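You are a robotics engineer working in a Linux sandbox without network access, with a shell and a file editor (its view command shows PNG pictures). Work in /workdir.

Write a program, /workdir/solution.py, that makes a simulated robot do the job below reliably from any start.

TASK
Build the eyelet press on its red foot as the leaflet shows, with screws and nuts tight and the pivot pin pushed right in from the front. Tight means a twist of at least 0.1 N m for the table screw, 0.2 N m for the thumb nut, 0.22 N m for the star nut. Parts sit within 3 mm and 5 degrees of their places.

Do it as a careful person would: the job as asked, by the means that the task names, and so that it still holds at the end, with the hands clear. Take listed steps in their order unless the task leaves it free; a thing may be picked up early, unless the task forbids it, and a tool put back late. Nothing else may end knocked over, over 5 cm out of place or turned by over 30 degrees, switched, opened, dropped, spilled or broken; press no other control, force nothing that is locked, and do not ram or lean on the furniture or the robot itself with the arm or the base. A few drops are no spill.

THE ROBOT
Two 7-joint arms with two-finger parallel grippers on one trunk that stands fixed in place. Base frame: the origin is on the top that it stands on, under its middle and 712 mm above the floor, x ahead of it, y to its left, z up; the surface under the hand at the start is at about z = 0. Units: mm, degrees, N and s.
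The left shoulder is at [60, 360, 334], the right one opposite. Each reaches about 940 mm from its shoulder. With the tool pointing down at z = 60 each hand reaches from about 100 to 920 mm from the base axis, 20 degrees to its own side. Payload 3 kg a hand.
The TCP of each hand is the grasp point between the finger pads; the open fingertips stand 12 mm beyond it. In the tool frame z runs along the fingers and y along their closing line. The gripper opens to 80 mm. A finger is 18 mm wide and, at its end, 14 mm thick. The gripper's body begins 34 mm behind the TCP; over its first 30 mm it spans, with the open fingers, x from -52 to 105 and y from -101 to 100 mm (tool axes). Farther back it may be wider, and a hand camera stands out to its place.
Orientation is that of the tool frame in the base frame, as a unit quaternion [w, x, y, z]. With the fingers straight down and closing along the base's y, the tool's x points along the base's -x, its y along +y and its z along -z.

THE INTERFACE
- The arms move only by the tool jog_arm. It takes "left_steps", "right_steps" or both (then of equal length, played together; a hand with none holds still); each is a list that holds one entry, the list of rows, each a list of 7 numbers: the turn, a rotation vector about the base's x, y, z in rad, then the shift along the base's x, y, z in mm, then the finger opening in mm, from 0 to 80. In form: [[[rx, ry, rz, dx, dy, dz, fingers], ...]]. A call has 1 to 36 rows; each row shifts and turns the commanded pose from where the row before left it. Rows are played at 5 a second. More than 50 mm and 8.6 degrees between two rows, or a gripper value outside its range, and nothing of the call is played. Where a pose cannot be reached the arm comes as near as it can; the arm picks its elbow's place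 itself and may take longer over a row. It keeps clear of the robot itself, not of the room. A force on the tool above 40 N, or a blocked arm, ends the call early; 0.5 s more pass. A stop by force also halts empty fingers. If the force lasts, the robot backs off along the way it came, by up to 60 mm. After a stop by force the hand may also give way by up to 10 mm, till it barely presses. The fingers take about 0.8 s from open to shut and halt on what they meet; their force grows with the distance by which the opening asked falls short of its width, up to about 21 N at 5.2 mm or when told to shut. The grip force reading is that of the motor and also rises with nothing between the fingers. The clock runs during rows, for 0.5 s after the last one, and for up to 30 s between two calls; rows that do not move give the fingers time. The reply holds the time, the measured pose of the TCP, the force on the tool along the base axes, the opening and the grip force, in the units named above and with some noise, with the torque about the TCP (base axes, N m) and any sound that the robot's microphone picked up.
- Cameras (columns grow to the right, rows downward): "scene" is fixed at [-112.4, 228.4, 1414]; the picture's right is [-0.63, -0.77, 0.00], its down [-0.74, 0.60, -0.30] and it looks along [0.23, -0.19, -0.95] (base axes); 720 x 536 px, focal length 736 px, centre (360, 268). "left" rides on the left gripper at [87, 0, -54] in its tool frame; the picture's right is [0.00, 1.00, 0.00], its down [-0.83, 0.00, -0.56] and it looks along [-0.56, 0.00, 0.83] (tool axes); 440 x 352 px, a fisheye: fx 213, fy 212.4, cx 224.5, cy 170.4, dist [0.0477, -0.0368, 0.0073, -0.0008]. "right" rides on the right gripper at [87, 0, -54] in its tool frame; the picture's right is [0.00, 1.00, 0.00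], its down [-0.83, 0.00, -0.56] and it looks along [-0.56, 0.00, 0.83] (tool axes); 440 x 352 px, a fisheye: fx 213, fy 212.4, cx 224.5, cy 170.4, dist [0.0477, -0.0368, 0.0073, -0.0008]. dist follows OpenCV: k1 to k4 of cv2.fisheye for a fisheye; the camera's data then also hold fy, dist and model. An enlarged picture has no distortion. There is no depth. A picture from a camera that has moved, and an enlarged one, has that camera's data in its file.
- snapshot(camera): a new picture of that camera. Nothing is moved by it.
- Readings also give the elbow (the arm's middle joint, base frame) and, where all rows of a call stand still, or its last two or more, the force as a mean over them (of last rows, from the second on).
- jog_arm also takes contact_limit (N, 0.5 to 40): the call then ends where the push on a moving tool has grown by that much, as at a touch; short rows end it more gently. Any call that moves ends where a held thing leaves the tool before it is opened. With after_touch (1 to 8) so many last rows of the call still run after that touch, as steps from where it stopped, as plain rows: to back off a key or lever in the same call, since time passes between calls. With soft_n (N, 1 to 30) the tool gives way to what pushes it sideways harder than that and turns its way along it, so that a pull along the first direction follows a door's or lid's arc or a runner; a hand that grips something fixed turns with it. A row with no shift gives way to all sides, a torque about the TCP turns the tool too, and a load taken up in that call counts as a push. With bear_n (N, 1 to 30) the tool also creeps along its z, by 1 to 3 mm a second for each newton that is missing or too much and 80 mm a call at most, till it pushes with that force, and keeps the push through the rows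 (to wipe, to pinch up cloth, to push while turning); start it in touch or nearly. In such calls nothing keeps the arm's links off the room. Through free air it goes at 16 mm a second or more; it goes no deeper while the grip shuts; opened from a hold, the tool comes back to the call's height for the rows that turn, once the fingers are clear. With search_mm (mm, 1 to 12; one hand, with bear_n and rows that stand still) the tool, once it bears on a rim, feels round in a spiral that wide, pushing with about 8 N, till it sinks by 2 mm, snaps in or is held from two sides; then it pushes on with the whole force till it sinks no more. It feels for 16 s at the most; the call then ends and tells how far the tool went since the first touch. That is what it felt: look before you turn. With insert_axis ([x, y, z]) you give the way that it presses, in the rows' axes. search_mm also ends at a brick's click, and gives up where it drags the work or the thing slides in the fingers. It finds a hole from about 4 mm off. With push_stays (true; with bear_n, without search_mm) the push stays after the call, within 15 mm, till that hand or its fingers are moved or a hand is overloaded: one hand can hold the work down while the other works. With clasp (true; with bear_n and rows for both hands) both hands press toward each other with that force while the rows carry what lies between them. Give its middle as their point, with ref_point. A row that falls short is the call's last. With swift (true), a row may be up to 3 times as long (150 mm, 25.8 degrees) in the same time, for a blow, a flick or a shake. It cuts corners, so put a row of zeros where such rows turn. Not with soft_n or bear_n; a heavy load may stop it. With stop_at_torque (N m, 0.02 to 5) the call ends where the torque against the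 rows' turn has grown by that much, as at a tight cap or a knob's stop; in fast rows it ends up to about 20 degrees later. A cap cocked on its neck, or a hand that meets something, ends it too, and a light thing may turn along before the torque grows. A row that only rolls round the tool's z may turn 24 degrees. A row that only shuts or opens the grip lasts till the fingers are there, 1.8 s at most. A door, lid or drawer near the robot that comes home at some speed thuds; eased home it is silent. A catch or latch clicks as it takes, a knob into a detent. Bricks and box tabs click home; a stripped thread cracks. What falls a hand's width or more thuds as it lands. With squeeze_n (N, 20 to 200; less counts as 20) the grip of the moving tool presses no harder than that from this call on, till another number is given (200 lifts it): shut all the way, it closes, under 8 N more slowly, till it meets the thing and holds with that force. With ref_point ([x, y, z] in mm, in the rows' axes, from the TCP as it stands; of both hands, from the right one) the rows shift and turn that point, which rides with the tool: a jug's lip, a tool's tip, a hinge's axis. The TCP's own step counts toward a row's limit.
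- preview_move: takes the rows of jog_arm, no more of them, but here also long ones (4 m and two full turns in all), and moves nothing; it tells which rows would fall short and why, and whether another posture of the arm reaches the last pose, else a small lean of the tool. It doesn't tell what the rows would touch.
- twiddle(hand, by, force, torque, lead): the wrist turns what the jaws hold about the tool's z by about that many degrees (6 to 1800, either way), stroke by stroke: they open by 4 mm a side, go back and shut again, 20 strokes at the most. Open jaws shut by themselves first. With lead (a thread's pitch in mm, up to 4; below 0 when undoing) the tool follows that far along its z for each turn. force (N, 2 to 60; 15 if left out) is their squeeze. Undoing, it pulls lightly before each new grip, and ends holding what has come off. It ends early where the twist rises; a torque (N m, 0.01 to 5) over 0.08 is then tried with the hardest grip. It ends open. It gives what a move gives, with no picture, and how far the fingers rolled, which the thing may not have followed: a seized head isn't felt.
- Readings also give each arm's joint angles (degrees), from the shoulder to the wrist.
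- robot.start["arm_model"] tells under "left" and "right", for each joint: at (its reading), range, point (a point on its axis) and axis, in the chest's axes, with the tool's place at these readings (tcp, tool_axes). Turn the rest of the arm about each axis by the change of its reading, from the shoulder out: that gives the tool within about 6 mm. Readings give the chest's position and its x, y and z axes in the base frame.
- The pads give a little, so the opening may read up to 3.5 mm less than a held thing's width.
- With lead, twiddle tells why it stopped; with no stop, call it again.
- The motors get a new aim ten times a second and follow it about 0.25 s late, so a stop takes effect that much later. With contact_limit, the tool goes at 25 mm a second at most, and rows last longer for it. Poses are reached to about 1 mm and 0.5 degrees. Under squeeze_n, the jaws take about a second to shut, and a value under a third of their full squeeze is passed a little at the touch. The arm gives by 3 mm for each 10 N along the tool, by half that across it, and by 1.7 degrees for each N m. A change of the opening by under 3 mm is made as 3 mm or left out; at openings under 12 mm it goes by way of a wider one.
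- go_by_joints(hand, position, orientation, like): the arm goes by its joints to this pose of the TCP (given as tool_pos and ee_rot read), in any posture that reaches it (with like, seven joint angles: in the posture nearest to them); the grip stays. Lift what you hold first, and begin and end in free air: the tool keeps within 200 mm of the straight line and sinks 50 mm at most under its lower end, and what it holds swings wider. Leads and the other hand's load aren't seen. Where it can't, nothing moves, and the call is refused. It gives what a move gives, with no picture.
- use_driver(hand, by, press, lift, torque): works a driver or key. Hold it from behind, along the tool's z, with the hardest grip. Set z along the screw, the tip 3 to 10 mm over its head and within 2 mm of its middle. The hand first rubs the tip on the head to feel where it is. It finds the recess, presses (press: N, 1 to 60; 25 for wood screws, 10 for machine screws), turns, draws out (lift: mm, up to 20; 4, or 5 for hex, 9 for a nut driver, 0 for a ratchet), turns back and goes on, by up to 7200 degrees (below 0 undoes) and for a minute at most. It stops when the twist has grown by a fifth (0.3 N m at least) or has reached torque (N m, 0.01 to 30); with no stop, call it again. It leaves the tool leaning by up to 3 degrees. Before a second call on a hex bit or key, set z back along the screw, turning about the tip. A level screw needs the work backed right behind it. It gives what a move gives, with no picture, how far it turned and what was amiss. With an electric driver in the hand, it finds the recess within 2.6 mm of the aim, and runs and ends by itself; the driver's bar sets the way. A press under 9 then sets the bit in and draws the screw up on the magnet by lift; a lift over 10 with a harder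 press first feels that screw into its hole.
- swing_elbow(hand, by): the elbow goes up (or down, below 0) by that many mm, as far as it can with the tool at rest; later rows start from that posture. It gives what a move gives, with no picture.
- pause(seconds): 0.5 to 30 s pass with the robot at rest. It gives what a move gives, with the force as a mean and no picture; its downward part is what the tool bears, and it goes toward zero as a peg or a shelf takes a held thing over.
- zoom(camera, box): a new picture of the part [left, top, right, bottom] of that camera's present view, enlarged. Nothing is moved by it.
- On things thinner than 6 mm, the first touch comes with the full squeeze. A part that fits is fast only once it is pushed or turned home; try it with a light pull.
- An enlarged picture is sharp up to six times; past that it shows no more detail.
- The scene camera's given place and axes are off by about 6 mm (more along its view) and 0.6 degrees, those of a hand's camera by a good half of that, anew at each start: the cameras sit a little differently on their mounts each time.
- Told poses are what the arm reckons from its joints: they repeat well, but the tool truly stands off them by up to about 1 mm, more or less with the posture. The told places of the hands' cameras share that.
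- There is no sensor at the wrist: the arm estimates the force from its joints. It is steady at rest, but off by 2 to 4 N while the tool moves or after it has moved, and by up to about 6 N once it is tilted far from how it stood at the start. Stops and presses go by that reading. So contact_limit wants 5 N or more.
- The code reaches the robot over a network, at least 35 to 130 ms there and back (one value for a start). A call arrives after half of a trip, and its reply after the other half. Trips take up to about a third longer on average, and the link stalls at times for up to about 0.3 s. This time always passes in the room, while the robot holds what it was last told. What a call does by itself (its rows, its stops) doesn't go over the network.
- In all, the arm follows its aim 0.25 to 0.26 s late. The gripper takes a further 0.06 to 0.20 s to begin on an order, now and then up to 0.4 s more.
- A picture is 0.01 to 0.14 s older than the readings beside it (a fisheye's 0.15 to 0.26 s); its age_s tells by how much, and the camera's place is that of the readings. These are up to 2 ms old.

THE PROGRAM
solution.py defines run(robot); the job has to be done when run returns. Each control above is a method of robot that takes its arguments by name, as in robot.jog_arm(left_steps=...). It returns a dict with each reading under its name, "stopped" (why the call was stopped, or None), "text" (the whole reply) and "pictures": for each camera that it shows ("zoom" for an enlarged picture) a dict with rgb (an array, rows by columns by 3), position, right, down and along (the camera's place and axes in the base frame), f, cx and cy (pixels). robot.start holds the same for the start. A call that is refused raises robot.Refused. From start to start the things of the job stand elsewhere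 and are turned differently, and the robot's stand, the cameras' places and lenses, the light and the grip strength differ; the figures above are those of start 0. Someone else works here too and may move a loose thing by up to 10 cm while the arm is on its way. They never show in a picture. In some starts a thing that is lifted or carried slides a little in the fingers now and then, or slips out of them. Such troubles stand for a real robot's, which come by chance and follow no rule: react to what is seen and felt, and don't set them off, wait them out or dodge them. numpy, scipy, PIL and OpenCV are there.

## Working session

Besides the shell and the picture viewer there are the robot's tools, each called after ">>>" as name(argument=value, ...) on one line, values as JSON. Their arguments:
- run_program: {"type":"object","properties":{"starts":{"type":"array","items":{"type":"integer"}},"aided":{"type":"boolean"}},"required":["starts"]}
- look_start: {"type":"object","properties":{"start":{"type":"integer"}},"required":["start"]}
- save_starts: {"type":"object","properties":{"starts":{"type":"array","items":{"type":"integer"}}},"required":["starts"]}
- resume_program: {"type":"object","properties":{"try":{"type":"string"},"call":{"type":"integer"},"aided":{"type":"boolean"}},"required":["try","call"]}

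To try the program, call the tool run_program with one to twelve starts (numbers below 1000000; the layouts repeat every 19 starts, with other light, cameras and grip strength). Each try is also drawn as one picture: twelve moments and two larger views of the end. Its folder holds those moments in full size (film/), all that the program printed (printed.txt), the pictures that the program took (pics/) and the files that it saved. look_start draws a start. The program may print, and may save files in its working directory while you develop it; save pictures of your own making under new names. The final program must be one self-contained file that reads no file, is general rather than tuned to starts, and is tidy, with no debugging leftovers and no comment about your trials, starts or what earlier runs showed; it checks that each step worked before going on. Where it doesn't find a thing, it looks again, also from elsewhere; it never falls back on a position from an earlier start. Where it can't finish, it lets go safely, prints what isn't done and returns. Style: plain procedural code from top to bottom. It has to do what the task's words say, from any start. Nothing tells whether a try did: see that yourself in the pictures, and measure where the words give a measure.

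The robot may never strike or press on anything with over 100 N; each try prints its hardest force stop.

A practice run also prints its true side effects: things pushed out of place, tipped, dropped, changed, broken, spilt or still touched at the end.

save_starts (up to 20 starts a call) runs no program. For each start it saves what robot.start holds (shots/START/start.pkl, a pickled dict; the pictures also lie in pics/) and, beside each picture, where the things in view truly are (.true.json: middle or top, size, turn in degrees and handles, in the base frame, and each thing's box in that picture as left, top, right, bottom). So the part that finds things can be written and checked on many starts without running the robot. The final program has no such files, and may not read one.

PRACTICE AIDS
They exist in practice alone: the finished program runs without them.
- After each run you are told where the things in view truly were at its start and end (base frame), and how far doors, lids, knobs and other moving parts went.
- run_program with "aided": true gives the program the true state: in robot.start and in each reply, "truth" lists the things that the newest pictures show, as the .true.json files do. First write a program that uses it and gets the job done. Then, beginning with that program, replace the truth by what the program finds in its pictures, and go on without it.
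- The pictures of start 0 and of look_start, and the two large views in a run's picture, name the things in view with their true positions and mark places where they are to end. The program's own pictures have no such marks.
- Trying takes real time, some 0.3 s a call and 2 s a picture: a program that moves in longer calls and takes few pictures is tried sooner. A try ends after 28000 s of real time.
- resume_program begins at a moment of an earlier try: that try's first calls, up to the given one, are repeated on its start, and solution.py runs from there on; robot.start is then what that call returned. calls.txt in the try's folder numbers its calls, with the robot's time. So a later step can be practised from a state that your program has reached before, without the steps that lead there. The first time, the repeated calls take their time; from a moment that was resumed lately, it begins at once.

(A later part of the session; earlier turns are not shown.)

View /workdir/tmp/a.png

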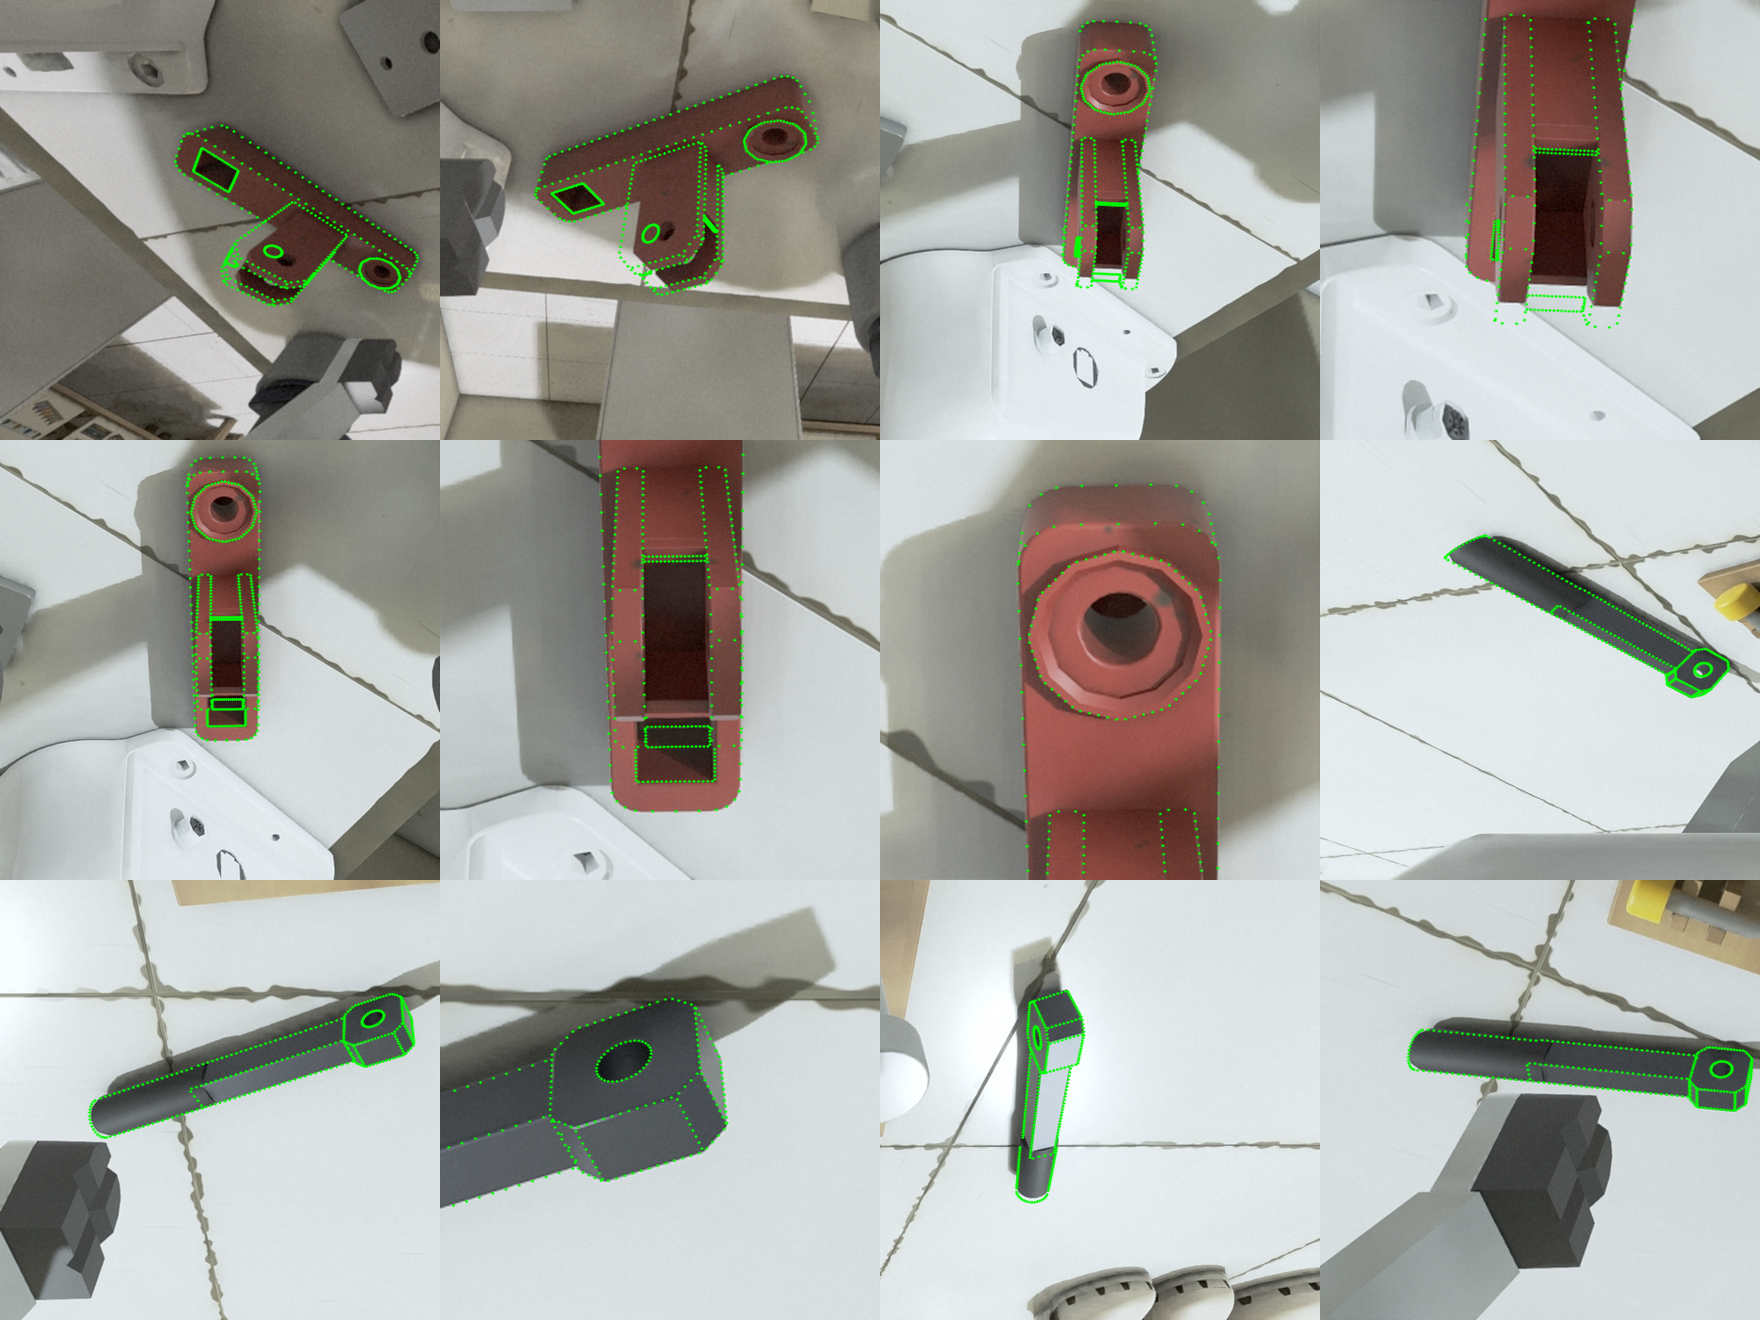

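```bash
cd /workdir && ls -la . dev tmp runs | head -150
```

```text
.:
total 52
drwxr-xr-x  8 agent agent 4096 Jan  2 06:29 .
drwxr-xr-x 22 root  root  4096 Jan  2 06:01 ..
drwxr-xr-x  2 agent agent 4096 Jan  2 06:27 dev
-rw-r--r--  1 agent agent  324 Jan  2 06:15 mont.py
drwxr-xr-x  2 agent agent 4096 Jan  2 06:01 pics
drwxr-xr-x  7 agent agent 4096 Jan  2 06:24 runs
drwxr-xr-x 21 agent agent 4096 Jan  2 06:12 shots
-rw-r--r--  1 agent agent 9840 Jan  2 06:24 solution.py
drwxr-xr-x  3 agent agent 4096 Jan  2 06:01 start0
drwxr-xr-x  2 agent agent 4096 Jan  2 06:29 tmp

dev:
total 52
drwxr-xr-x 2 agent agent 4096 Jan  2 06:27 .
drwxr-xr-x 8 agent agent 4096 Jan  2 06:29 ..
-rw-r--r-- 1 agent agent 1368 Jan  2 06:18 e1.py
-rw-r--r-- 1 agent agent 2117 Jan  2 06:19 e2.py
-rw-r--r-- 1 agent agent 2180 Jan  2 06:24 e3.py
-rw-r--r-- 1 agent agent 4688 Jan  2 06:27 fit.py
-rw-r--r-- 1 agent agent  773 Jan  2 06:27 geo.py
-rw-r--r-- 1 agent agent 3658 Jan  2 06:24 kin.py
-rw-r--r-- 1 agent agent 3197 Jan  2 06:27 mod.py
-rw-r--r-- 1 agent agent 3778 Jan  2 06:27 off.py
-rw-r--r-- 1 agent agent  566 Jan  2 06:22 showshots.py
-rw-r--r-- 1 agent agent 4002 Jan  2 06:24 xlib.py

runs:
total 28
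drwxr-xr-x 7 agent agent 4096 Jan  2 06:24 .
drwxr-xr-x 8 agent agent 4096 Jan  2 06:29 ..
drwxr-xr-x 4 agent agent 4096 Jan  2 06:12 002_start0
drwxr-xr-x 4 agent agent 4096 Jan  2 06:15 003_start0
drwxr-xr-x 4 agent agent 4096 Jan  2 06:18 004_start0
drwxr-xr-x 4 agent agent 4096 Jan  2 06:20 005_start0
drwxr-xr-x 4 agent agent 4096 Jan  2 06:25 006_start0

tmp:
total 16320
drwxr-xr-x 2 agent agent    4096 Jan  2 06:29 .
drwxr-xr-x 8 agent agent    4096 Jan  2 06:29 ..
-rw-r--r-- 1 agent agent 3055515 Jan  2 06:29 a.png
-rw-r--r-- 1 agent agent 2813928 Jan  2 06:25 b.png
-rw-r--r-- 1 agent agent     379 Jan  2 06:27 cal0.pkl
-rw-r--r-- 1 agent agent     379 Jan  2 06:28 cal1.pkl
-rw-r--r-- 1 agent agent     379 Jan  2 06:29 cal2.pkl
-rw-r--r-- 1 agent agent    1040 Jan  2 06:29 h.py
-rw-r--r-- 1 agent agent 3451354 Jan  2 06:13 m0.png
-rw-r--r-- 1 agent agent 3618605 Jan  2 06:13 m1.png
-rw-r--r-- 1 agent agent 3737407 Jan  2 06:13 m2.png
-rw-r--r-- 1 agent agent    1891 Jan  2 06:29 t.py
```

```bash
cd /workdir && for f in dev/kin.py dev/geo.py dev/mod.py dev/fit.py; do echo "#### $f"; cat $f; done
```

```text
#### dev/kin.py
SHOULDER = {'left': np.array([60., 360., 334.]), 'right': np.array([60., -360., 334.])}
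MIRROR = {'left': np.array([-1., 1, -1, 1, -1, 1, -1]), 'right': np.ones(7)}
JOINT_RANGE = np.array([[-164., 164], [-99, 99], [-164, 164], [6, 174], [-164, 164], [-33, 179], [-209, 119]])
UPPER, FORE, CRANK, WRIST, HAND = 316., 384., 82.5, 88., 207.


def dot(a, b):
    return (a * b).sum(-1)


def unit(v):
    return v / (np.linalg.norm(v, axis=-1, keepdims=True) + 1e-12)


def spin(v, axis, angle):
    """Turns vectors that stand square to the axis about it (rad)."""
    return v * np.cos(angle)[..., None] + np.cross(axis, v) * np.sin(angle)[..., None]


def angle_about(axis, a, b):
    return np.arctan2(dot(axis, np.cross(a, b)), dot(a, b))


def forward(hand, joints):
    """Tool poses (n, 4, 4) and the arm's skeleton for rows of joint angles."""
    q = np.radians(np.atleast_2d(joints) * MIRROR[hand]).T
    up = np.tile([0., 0, 1], (q.shape[1], 1))
    axis2 = spin(np.tile([0., 1, 0], (q.shape[1], 1)), up, q[0])
    upper = spin(up, axis2, q[1])
    axis4 = spin(axis2, upper, q[2])
    fore = spin(upper, axis4, q[3])
    axis6 = spin(axis4, fore, q[4])
    z = spin(fore, axis6, q[5])
    back = np.cross(axis6, z)
    x = spin(back, z, q[6])
    top = SHOULDER[hand] + UPPER * upper
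    elbow = top + CRANK * np.cross(axis4, upper)
    root = elbow - CRANK * np.cross(axis4, fore)
    wrist = root + FORE * fore
    knuckle = wrist - WRIST * back
    poses = np.tile(np.eye(4), (len(z), 1, 1))
    poses[:, :3] = np.stack([x, np.cross(z, x), z, knuckle + HAND * z], -1)
    return poses, dict(top=top, elbow=elbow, root=root, wrist=wrist, knuckle=knuckle,
                       axis2=axis2, axis4=axis4, axis6=axis6, upper=upper, fore=fore)


def inverse(hand, pose, last=np.arange(-207., 119, 4)):
    """All elbow-up postures that reach the pose, one or two for each angle of the last joint."""
    z = np.tile(pose[:3, 2], (len(last), 1))
    back = spin(np.tile(pose[:3, 0], (len(last), 1)), z, -np.radians(last) * MIRROR[hand][6])
    axis6 = np.cross(z, back)
    reach = pose[:3, 3] - HAND * z + WRIST * back - SHOULDER[hand]
    d = np.linalg.norm(reach, axis=1)
    n = reach / d[:, None]
    a, b = np.hypot(UPPER, CRANK), np.hypot(FORE, CRANK)
    found = []
    with np.errstate(invalid='ignore', divide='ignore'):
        alpha = np.arccos((a * a + d * d - b * b) / (2 * a * d)) + np.arctan2(CRANK, UPPER)
        beta = np.arccos((b * b + d * d - a * a) / (2 * b * d)) + np.arctan2(CRANK, FORE)
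        across = axis6 - n * dot(n, axis6)[:, None]
        swivel = np.arccos(dot(n, axis6) / np.tan(beta) / np.linalg.norm(across, axis=1))
        for side in (1, -1):
            out = spin(unit(across), n, side * swivel)
            upper = n * np.cos(alpha)[:, None] + out * np.sin(alpha)[:, None]
            fore = n * np.cos(beta)[:, None] - out * np.sin(beta)[:, None]
            axis4 = np.cross(out, n)
            for flip in (1, -1):
                q1 = np.arctan2(flip * upper[:, 1], flip * upper[:, 0])
                axis2 = np.stack([-np.sin(q1), np.cos(q1), 0 * q1], -1)
                q6 = (angle_about(axis6, fore, z) + 1.) % (2 * np.pi) - 1.
                q = np.stack([q1, flip * np.arccos(upper[:, 2]), angle_about(upper, axis2, axis4), alpha + beta,
                              angle_about(fore, axis4, axis6), q6, q1], -1)
                q = np.degrees(q) * MIRROR[hand]
                q[:, 6] = last
                found.append(q[(joint_room(q) > 0) & (out[:, 2] > 0)])
    return np.concatenate(found)


def joint_room(q):
    return np.minimum(q - JOINT_RANGE[:, 0], JOINT_RANGE[:, 1] - q).min(-1)
#### dev/geo.py
def frame(at=(0, 0, 0), yaw=0., tilt=0., roll=0.):
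    """A pose: turned about z by yaw, then about its own y by tilt and its own x by roll."""
    pose = np.eye(4)
    pose[:3, :3] = Rotation.from_euler('ZYX', [yaw, tilt, roll], degrees=True).as_matrix()
    pose[:3, 3] = at
    return pose


def nudge(step):
    """The pose that shifts by step[:3] (mm) and turns by the rotation vector step[3:] (degrees)."""
    pose = np.eye(4)
    pose[:3, :3] = cv2.Rodrigues(np.radians(np.array(step[3:], float)))[0]
    pose[:3, 3] = step[:3]
    return pose


def inv(pose):
    return np.linalg.inv(pose)


def carry(pose, points):
    return np.asarray(points, float) @ pose[:3, :3].T + pose[:3, 3]


def yaw_of(pose):
    return np.degrees(np.arctan2(pose[1, 0], pose[0, 0]))
#### dev/mod.py
def disc(width, x=0., y=0., sides=36, start=0.):
    a = np.radians(start) + np.arange(sides) * 2 * np.pi / sides
    return np.c_[x + width / 2 * np.cos(a), y + width / 2 * np.sin(a)]


def oblong(length, width, x=0., y=0., corner=0., steps=5):
    outline = []
    for k, (sx, sy) in enumerate([(1, 1), (-1, 1), (-1, -1), (1, -1)]):
        for a in (k + np.linspace(0, 1, steps if corner else 1)) * np.pi / 2:
            outline.append([x + sx * (length / 2 - corner) + corner * np.cos(a),
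                            y + sy * (width / 2 - corner) + corner * np.sin(a)])
    return np.array(outline)


def prism(outline, low, high, use='tbs', at=np.eye(4), weight=1.):
    """A piece of a model. Its edges in use: t(op), b(ottom), s(ides); h marks a hole's rim."""
    return dict(outline=np.asarray(outline, float), low=low, high=high, use=use, at=at, weight=weight)


def hole(outline, height, at=np.eye(4), weight=2.):
    return prism(outline, height, height, 'th', at, weight)


def build(*pieces):
    """Samples the pieces' edges, and gives each solid piece the planes that bound it."""
    rows, planes = [], []
    for piece in pieces:
        ring, low, high, use, at = (piece[k] for k in ('outline', 'low', 'high', 'use', 'at'))
        side = np.roll(ring, -1, 0) - ring
        length = np.linalg.norm(side, axis=1)
        along = np.c_[side / length[:, None], np.zeros(len(ring))]
        out, up = np.cross(along, [0, 0, 1.]), np.array([0, 0, 1.])
        gap = np.clip(length.sum() / 70, .8, 5)
        edges = []
        for i, corner in enumerate(ring):
            for mark, z, face in (('t', high, up), ('b', low, -up)):
                count = max(1, int(length[i] / gap))
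                for s in (np.arange(count) + .5) / count if mark in use else ():
                    edges.append([*(corner + s * side[i]), z, *along[i], *face, *(face if 'h' in use else out[i]),
                                  0, length[i] / count])
            count = int(np.clip((high - low) / gap, 1, 20))
            for s in (np.arange(count) + .5) / count if 's' in use else ():
                edges.append([*corner, low + s * (high - low), *up, *out[i - 1], *out[i],
                              out[i - 1] @ out[i] > .8, (high - low) / count])
        if edges:
            edges = np.array(edges)
            rows.append(np.c_[carry(at, edges[:, :3]), (edges[:, 3:12].reshape(-1, 3) @ at[:3, :3].T).reshape(-1, 9),
                              edges[:, 12], edges[:, 13] * piece['weight']])
        if 'h' not in use:
            normals = np.r_[disc(2, sides=16) @ np.eye(2, 3), [up, -up]]
            corners = np.r_[np.c_[ring, np.full(len(ring), low)], np.c_[ring, np.full(len(ring), high)]]
            reach = (corners @ normals.T).max(0)
            reach[:16] *= 1
            reach -= np.r_[np.full(16, .3 + (.002 * length.sum() if len(ring) > 30 else 0)), .2, .2]
            planes.append(np.c_[normals, -reach] @ inv(at))
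    rows = np.concatenate(rows)
    return dict(points=rows[:, :3], along=rows[:, 3:6], face1=rows[:, 6:9], face2=rows[:, 9:12],
                smooth=rows[:, 12] > 0, weight=rows[:, 13], planes=np.array(planes).reshape(-1, 18, 4), pieces=pieces)
#### dev/fit.py
def project(view, points):
    """Pixels of points that are given in the camera's frame."""
    return points[..., :2] / np.maximum(points[..., 2:], 1.) * view['f'] + view['centre']


def hidden(points, eye, planes):
    """Which points have a solid between them and the eye."""
    if not len(planes) or not len(points):
        return np.zeros(len(points), bool)
    start = planes[..., :3] @ points.T + planes[..., 3:]
    slope = (planes[..., :3] @ eye + planes[..., 3])[..., None] - start
    cut = -start / np.where(np.abs(slope) < 1e-9, 1e-9, slope)
    enter = np.where(slope <= -1e-9, cut, 0).max(1)
    leave = np.where(slope > -1e-9, cut, 1).min(1)
    return (leave > enter).any(0)


def in_sight(model, view, to_camera, blockers=None):
    """Indices of the model's edge samples that the picture shows; blockers are planes in the camera's frame."""
    eye = inv(to_camera)[:3, 3]
    ray = unit(eye - model['points'])
    one, two = dot(ray, model['face1']), dot(ray, model['face2'])
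    seen = np.where(model['smooth'], one * two < 0, np.maximum(one, two) > .05)
    points = carry(to_camera, model['points'])
    pixels = project(view, points)
    seen &= (points[:, 2] > 20) & (pixels > 4).all(1) & (pixels < view['size'] - 4).all(1)
    seen &= np.abs(dot(ray, model['along'])) < .985
    index = np.flatnonzero(seen)
    index = index[~hidden(model['points'][index], eye, model['planes'])]
    if blockers is not None:
        index = index[~hidden(points[index], np.zeros(3), blockers)]
    return index


def edge_profiles(model, view, to_camera, index, reach):
    """Pixels and normals of the samples, and the edge strength along each normal, a pixel a step."""
    pixels = project(view, carry(to_camera, model['points'][index]))
    ahead = project(view, carry(to_camera, model['points'][index] + .1 * model['along'][index]))
    along = unit(ahead - pixels)
    normal = along[:, ::-1] * [1, -1]
    line = pixels[:, None] - .5 + np.arange(-reach - 2, reach + 3)[:, None] * normal[:, None]
    colours = sum(cv2.remap(view['tone'], (line + s * along[:, None]).astype(np.float32), None, cv2.INTER_LINEAR,
                            borderMode=cv2.BORDER_REPLICATE) for s in (-2, 0, 2)) / 3
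    return pixels, normal, np.linalg.norm(colours[:, 2:] - colours[:, :-2], axis=2) / view['grain']


def nearest_edges(strength, reach):
    """For each profile, the offset and the sureness of its likeliest edge."""
    left, mid, right = strength[:, :-2], strength[:, 1:-1], strength[:, 2:]
    offsets = np.arange(-reach, reach + 1)
    sure = np.where((mid >= left) & (mid > right), mid * mid / (mid * mid + 30), 0)
    merit = sure * np.minimum(mid, 60) ** .3 / (1 + (1.5 * offsets / reach) ** 2)
    pick = np.arange(len(mid)), merit.argmax(1)
    shift = .5 * (left[pick] - right[pick]) / np.minimum(left[pick] - 2 * mid[pick] + right[pick], -1e-6)
    return offsets[pick[1]] + np.clip(shift, -.5, .5), sure[pick]


def fit(model, views, placed, spread, reaches):
    """The unknowns that lay the model's edges on the pictures' edges.

    placed(x) gives the model's pose in each view's camera frame; spread is how far each unknown may be from 0.
    """
    spread = np.array(spread, float)
    x = np.zeros(len(spread))
    for reach in reaches:
        matches = []
        for view, to_camera in zip(views, placed(x)):
            index = in_sight(model, view, to_camera, view.get('blockers'))
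            if len(index) < 8:
                matches.append((np.zeros((0, 3)), np.zeros((0, 2)), np.zeros(0), np.zeros(0)))
                continue
            pixels, normal, strength = edge_profiles(model, view, to_camera, index, reach)
            offset, sure = nearest_edges(strength, reach)
            weight = model['weight'][index]
            matches.append((model['points'][index], normal, dot(normal, pixels) + offset, sure * weight / weight.mean()))

        def misses(values):
            return np.concatenate([dot(m[1], project(view, carry(to_camera, m[0]))) - m[2]
                                   for m, view, to_camera in zip(matches, views, placed(values))])
        weight = np.concatenate([m[3] for m in matches])
        miss = misses(x)
        slopes = np.array([(misses(x + 1e-3 * e) - miss) * 1e3 for e in np.eye(len(x))]).T
        step = np.zeros(len(x))
        for scale in np.maximum(reach * np.array([.6, .4, .3, .2, .2]), .7):
            w = weight / (1 + ((miss + slopes @ step) / scale) ** 2) ** 2 / (9 + scale ** 2)
            step = -np.linalg.solve(slopes.T @ (slopes * w[:, None]) + np.diag(spread ** -2),
                                    slopes.T @ (w * miss) + x / spread ** 2)
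        x = x + step
    return x
```

```bash
cd /workdir && for f in dev/xlib.py dev/off.py tmp/h.py tmp/t.py dev/showshots.py mont.py; do echo "#### $f"; cat $f; done
```

```text
#### dev/xlib.py
import numpy as np, pickle, time, cv2
from scipy.spatial.transform import Rotation as Rot
np.set_printoptions(precision=2,suppress=True,linewidth=150)
def quatR(q): return Rot.from_quat([q[1],q[2],q[3],q[0]]).as_matrix()
def rz(a): return Rot.from_euler('z',a,degrees=True).as_matrix()
def ry(a): return Rot.from_euler('y',a,degrees=True).as_matrix()
def rx(a): return Rot.from_euler('x',a,degrees=True).as_matrix()
def down(yaw,tilt=0,roll=0): return rz(yaw)@ry(tilt)@rx(roll)@np.diag([-1.,1,-1])
S={}
SHOTS=[]
def init(robot):
    S['robot']=robot; S.update({k:v for k,v in robot.start.items()}); S['w']={'left':80,'right':80}
def call(name,**kw):
    r=getattr(S['robot'],name)(**kw)
    S.update({k:v for k,v in r.items()}); return r
def pos(h): return np.array(S[h+'_tool_pos'])
def rot(h): return quatR(S[h+'_ee_rot'])
def jog(h,rows,**kw):
    return call('jog_arm',**{h+'_steps':[[[float(x) for x in r] for r in rows]]},**kw)
def go(h,p,R=None,w=None,step=40,settle=3,**kw):
    if w is not None: S['w'][h]=w
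    w=S['w'][h]
    p0=pos(h);R0=rot(h)
    if R is None: R=R0
    rv=Rot.from_matrix(R@R0.T).as_rotvec();d=np.array(p)-p0
    n=int(max(1,np.ceil(np.linalg.norm(d)/step),np.ceil(np.degrees(np.linalg.norm(rv))/8)))
    rows=[[*(rv/n),*(d/n),w]]*n+[[0]*6+[w]]*settle
    for i in range(0,len(rows),36):
        r=jog(h,rows[i:i+36],**kw)
        if r['stopped']: break
    e=np.linalg.norm(pos(h)-p)
    if e>2 or r['stopped']: print('go',h,np.array(p),'->',pos(h),r['stopped'],[k for k in r if 'short' in k and print(r[k])])
    return r
def fish(cam,X):
    A=np.array([cam['right'],cam['down'],cam['along']]);q=(np.atleast_2d(X)-cam['position'])@A.T
    r=np.hypot(q[:,0],q[:,1])+1e-9;t=np.arctan2(r,q[:,2]);k=cam['dist']
    td=t*(1+k[0]*t**2+k[1]*t**4+k[2]*t**6+k[3]*t**8)
    return np.c_[cam['f']*td*q[:,0]/r+cam['cx'],cam['fy']*td*q[:,1]/r+cam['cy']]
def shot(h,X,rad,tag=''):
    cam=dict(S['robot'].start['pictures'][h]) if 'cam0' not in S else dict(S['cam0'][h])
    if h=='scene':
        A=np.array([cam['right'],cam['down'],cam['along']]);q=A@(np.array(X)-cam['position'])
        c=q[:2]/q[2]*cam['f']+[cam['cx'],cam['cy']];s=rad*cam['f']/q[2]
    else:
        R=rot(h);cam['position']=pos(h)+R@[87,0,-54]
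        cam['right']=R@[0,1,0];cam['down']=R@[-.829,0,-.559];cam['along']=R@[-.559,0,.829]
        c=fish(cam,X)[0];s=rad*cam['f']/np.linalg.norm(np.array(X)-cam['position'])
    W,H=(720,536) if h=='scene' else (440,352)
    if not(5<c[0]<W-5 and 5<c[1]<H-5): return
    if h!='scene' and c[1]>270: return
    box=[float(max(0,c[0]-s)),float(max(0,c[1]-s)),float(min(W,c[0]+s)),float(min(H,c[1]+s))]
    try: r=S['robot'].zoom(camera=h,box=box)
    except S['robot'].Refused as e: print('refused',box,e); return
    p=dict(r['pictures']['zoom']);p['tag']=tag;p['hand']=h
    if h!='scene': p['tp']=pos(h);p['tR']=rot(h);p['w']=S[h+'_width'];p['q']=S[h+'_joint angles']
    SHOTS.append(p);return p
def dump(n='shots.pkl'): pickle.dump(SHOTS,open(n,'wb'))
def pose(p,R):
    T=np.eye(4);T[:3,:3]=R;T[:3,3]=p;return T
def gj(h,p,R,like=None):
    Q=inverse(h,pose(p,R))
    if not len(Q): print('no IK',h,p); return
    cur=np.array(S[h+'_joint angles'])
    if like is None:
        sk=forward(h,Q)[1]
        c=np.abs(sk['axis4'][:,2])*100+0.1*np.abs(Q-cur).max(1)+np.abs(Q[:,2])*.2
        like=Q[np.argmin(c)]
    x,y,z,w=Rot.from_matrix(R).as_quat();t=time.time();c0=S['clock']
    try: r=call('go_by_joints',hand=h,position=[float(v) for v in p],orientation=[w,x,y,z],like=[float(v) for v in like])
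    except S['robot'].Refused as e: print('gj refused',h,p,e); return
    print('gj',h,np.array(p),pos(h),'like',like,'got',S[h+'_joint angles'],'sim %.1f real %.1f'%(S['clock']-c0,time.time()-t),r['stopped'],[ (k,r[k]) for k in r if not k.startswith(('left_','right_','chest','clock','text','pict','stopp','truth','right j','left j'))])
    return r
def park(h):
    s=1 if h=='left' else -1
    gj(h,SHOULDER[h]*[1,1,0]+rz(75*s)@[330,0,540],down(75*s-45*s))
#### dev/off.py
# offline helpers for measuring
import numpy as np,cv2,pickle,time,sys
from scipy.spatial.transform import Rotation
np.set_printoptions(precision=2,suppress=True,linewidth=170)
for f in ('geo','kin','mod','fit'): exec(open(f'/workdir/dev/{f}.py').read())
def as_view(p):
    cam=np.eye(4);cam[:3,:3]=Rotation.from_matrix(np.array([p['right'],p['down'],p['along']]).T).as_matrix();cam[:3,3]=p['position']
    tone=cv2.GaussianBlur(np.log(p['rgb'].astype(np.float32)+25),(0,0),.9)
    d=np.linalg.norm(tone[::3,2:]-tone[::3,:-2],axis=2)
    return dict(rgb=p['rgb'],tone=tone,grain=max(.003,float(np.quantile(d,.35))),told=cam,f=p['f'],centre=np.array([p['cx'],p['cy']]),size=np.array(p['rgb'].shape[1::-1]),hand=p.get('hand'),tag=p.get('tag'),w=p.get('w'),tp=p.get('tp'),tR=p.get('tR'))
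def draw(model,v,T,im=None,col=(0,255,0),k=1):
    if im is None: im=cv2.resize((255*(v['rgb']/255.)**.7).astype(np.uint8)[:,:,::-1],None,fx=k,fy=k,interpolation=cv2.INTER_CUBIC)
    idx=in_sight(model,v,T,v.get('blockers'))
    for u in project(v,carry(T,model['points'][idx])): cv2.circle(im,tuple(int(a) for a in (u*k-.5)*16),12,col,-1,cv2.LINE_AA,4)
    return im
def sheet(ims,out,cols=4,size=440):
    ims=[cv2.resize(i[:,(i.shape[1]-i.shape[0])//2:][:,:i.shape[0]],(size,size),interpolation=cv2.INTER_AREA) for i in ims]
    while len(ims)%cols: ims.append(ims[0]*0)
    cv2.imwrite(out,np.vstack([np.hstack(ims[i:i+cols]) for i in range(0,len(ims),cols)]))
CAL={'left':np.zeros(6),'right':np.zeros(6),'scene':np.zeros(6)}
def tocam(v,T,cal=None): return inv(v['told']@nudge((cal or CAL)[v['hand']]))@T
def pfit(make,p,free,views,place,reaches=(12,8,5,3,3,2),sig=3.,calfree=(),verbose=True):
    """make(p)->model ; place(p,v)->world pose."""
    p=dict(p);keys=list(free)+[(h,i) for h in calfree for i in range(6)]
    p0=dict(p)
    def get(k): return CAL[k[0]][k[1]] if isinstance(k,tuple) else p[k]
    def put(k,x):
        if isinstance(k,tuple): CAL[k[0]][k[1]]=x
        else: p[k]=x
    for reach in reaches:
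        m=make(p);M=[]
        for v in views:
            T=tocam(v,place(p,v));idx=in_sight(m,v,T,v.get('blockers'))
            if len(idx)<8: M.append((idx[:0],np.zeros((0,2)),np.zeros(0),np.zeros(0)));continue
            px,n,s=edge_profiles(m,v,T,idx,reach);o,su=nearest_edges(s,reach)
            M.append((idx,n,dot(n,px)+o,su))
        def res(mm): return np.concatenate([dot(a[1],project(v,carry(tocam(v,place(p,v)),mm['points'][a[0]])))-a[2] for a,v in zip(M,views)])
        r=res(m);J=[]
        for k in keys:
            x=get(k)
            for e in (1e-4,-1e-4):
                put(k,x+e);mm=make(p) if not isinstance(k,tuple) else m
                if len(mm['points'])==len(m['points']): break
            J.append((res(mm)-r)/e if len(mm['points'])==len(m['points']) else r*0);put(k,x)
        J=np.array(J).T;w0=np.concatenate([a[3] for a in M]);st=np.zeros(len(keys))
        S=np.array([(sig if not isinstance(k,tuple) else (4 if k[1]<3 else .5)) for k in keys]);x0=np.array([get(k)-(0 if isinstance(k,tuple) else p0[k]) for k in keys])
        for sc in np.maximum(reach*np.array([.6,.4,.3,.2,.2]),.7):
            w=w0/(1+((r+J@st)/sc)**2)**2/(9+sc**2);H=J.T@(J*w[:,None])+np.diag(S**-2.)
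            st=-np.linalg.solve(H,J.T@(w*r)+x0/S**2)
        for k,s in zip(keys,st): put(k,get(k)+s)
    sd=np.sqrt(np.diag(np.linalg.inv(H)))
    if verbose:
        print(' '.join('%s=%.2f(%.2f)'%(k,p[k],s) for k,s in zip(free,sd)),'| med res %.2f'%np.median(np.abs(r+J@st)))
        for h in calfree: print(h,CAL[h])
    return p
def flat(p,v): return frame([p['X'],p['Y'],p.get('Z',0)],p.get('yaw',0),p.get('tilt',0),p.get('roll',0))
def show(make,p,views,place=flat,k=1): 
    m=make(p);return [draw(m,v,tocam(v,place(p,v)),k=k) for v in views]
#### tmp/h.py
exec(open('dev/off.py').read())
V=[as_view(s) for r in ('005','006') for s in pickle.load(open(f'runs/{r}_start0/shots.pkl','rb'))]
for i,v in enumerate(V): v['i']=i
def perview(p,v): return nudge([p.get('x%d'%v['i'],0),p.get('y%d'%v['i'],0),p.get('z%d'%v['i'],0),0,0,0])@flat(p,v)
def do(name,make,p,free,ids=None,first=(20,12,8),skip=(),second=(10,8,5,3,3,2),pose='X Y yaw'):
    vs=[v for v in V if v['tag'] in name.split() and v['hand']!='scene' and v['i'] not in skip] if ids is None else [V[i] for i in ids]
    print(name,[(v['i'],v['hand'][0]) for v in vs])
    p=pfit(make,p,pose.split(),vs,flat,first,verbose=False,sig=2)
    p=pfit(make,p,list(dict.fromkeys(free.split()+pose.split())),vs,flat,second,verbose=False,sig=2)
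    ex=[a+str(v['i']) for v in vs for a in 'xyz']
    p=dict(p,**{k:0 for k in ex})
    p=pfit(make,p,free.split()+ex,vs,perview,(5,3,3,2),verbose=False,sig=.6)
    print('  ',{k:round(float(p[k]),2) for k in free.split()+pose.split()},[round(float(p[k]),1) for k in ex])
    return show(make,p,vs,perview)
#### tmp/t.py
exec(open('tmp/h.py').read())
CAL.update(pickle.load(open('tmp/cal2.pkl','rb')))
ims=[]
SIDE=frame(roll=90)   # outline (x,z), extruded along -y
def octo(x0,x1,z0,z1,c0,c1): return [[x0+c0,z0],[x1-c0,z0],[x1,z0+c0],[x1,z1-c1],[x1-c1,z1],[x0+c1,z1],[x0,z1-c1],[x0,z0+c0]]
def arm(p):
    ch=[[p['f0'],p['H']],[p['f1'],p['H']],[p['f1'],78-p['c2']],[p['f1']-p['c'],78],[p['f0']+p['c'],78],[p['f0'],78-p['c2']]]
    return build(prism(oblong(156,34,p['cx'],0,p['r']),0,p['H']),hole(oblong(p['q'],p['q'],117),p['H']),hole(disc(p['d']),p['H']),
      prism(disc(p['R'],sides=12,start=p['st']),p['H'],p['rh'],'t'),
      prism(ch,p['w0'],p['w1'],at=SIDE),prism(ch,-p['w1'],-p['w0'],at=SIDE),
      hole(disc(p['pd'],p['px'],p['pz']),p['w1'],SIDE),hole(disc(p['pd'],p['px'],-p['pz']),p['w1'],frame(roll=-90)),
      prism(oblong(p['t0'],2*p['w0'],p['f0']+p['t0']/2),p['H'],p['h0'],'t'),prism(oblong(p['t1'],2*p['w0'],p['f1']-p['t1']/2),p['H'],p['h1'],'t'))
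c=rz=frame([91,177,0],126)@[-58,0,0,1]
ims+=do('arm fork bush',arm,dict(cx=58,r=8,H=22,q=21,d=13,R=31,st=0,rh=25,f0=40,f1=74,c=7,c2=7,w0=7.5,w1=14,pd=8.5,px=57,pz=64,t0=4,t1=4,h0=54,h1=70,X=c[0],Y=c[1],yaw=126),
  'cx r H q d R st rh f0 f1 c c2 w0 w1 pd px pz t0 t1 h0 h1',second=(15,12,10,8,5,3,3,2),ids=[83,86,121,122,126,127,128])
def lever(p):
    return build(prism(octo(p['x0'],p['x1'],-12,12,p['c'],p['c']),-p['w'],p['w'],at=SIDE),hole(disc(p['d']),p['w'],SIDE),hole(disc(p['d']),p['w'],frame(roll=-90)),
      prism(oblong(p['x0']-p['g'],2*p['bw'],(p['x0']+p['g'])/2),p['b0'],p['b1'],'tb'),prism(disc(p['D'],-p['gz']),p['e'],p['g'],'bs',at=frame(tilt=90)))
c=frame([306,-518,0],23)@[59,0,0,1]
ims+=do('lever leverhead',lever,dict(x0=-12,x1=12,c=4,w=7,d=8.5,g=-80,bw=6,b0=-7,b1=7,D=18,gz=0,e=-130,X=c[0],Y=c[1],Z=12,yaw=23,tilt=-1.3),'x0 x1 c w d g bw b0 b1 D gz e',pose='X Y yaw tilt',ids=[56,111,112,120,109])
sheet(ims,'tmp/a.png')
#### dev/showshots.py
import sys,pickle,cv2,numpy as np
S=pickle.load(open(sys.argv[1],'rb'));out=sys.argv[2];cols=int(sys.argv[3])
idx=[int(a) for a in sys.argv[4:]]
ims=[]
for i in idx:
    im=S[i]['rgb']
    if im.shape[1]==720: im=cv2.resize(im[:,92:628],(440,440),interpolation=cv2.INTER_AREA)
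    im=np.ascontiguousarray((255*(im/255.)**0.7).astype(np.uint8)[:,:,::-1]);cv2.putText(im,f"{i} {S[i].get('tag','')}",(3,14),0,.5,(0,0,255),1);ims.append(im)
while len(ims)%cols: ims.append(ims[0]*0)
cv2.imwrite(out,np.vstack([np.hstack(ims[i:i+cols]) for i in range(0,len(ims),cols)]))
#### mont.py
import sys
from PIL import Image
out=sys.argv[1]; cols=int(sys.argv[2]); fs=sys.argv[3:]
ims=[Image.open(f).convert('RGB') for f in fs]
w=max(i.width for i in ims);h=max(i.height for i in ims)
W=Image.new('RGB',(w*cols,h*((len(ims)+cols-1)//cols)))
for j,i in enumerate(ims): W.paste(i,(w*(j%cols),h*(j//cols)))
W.save(out)
```

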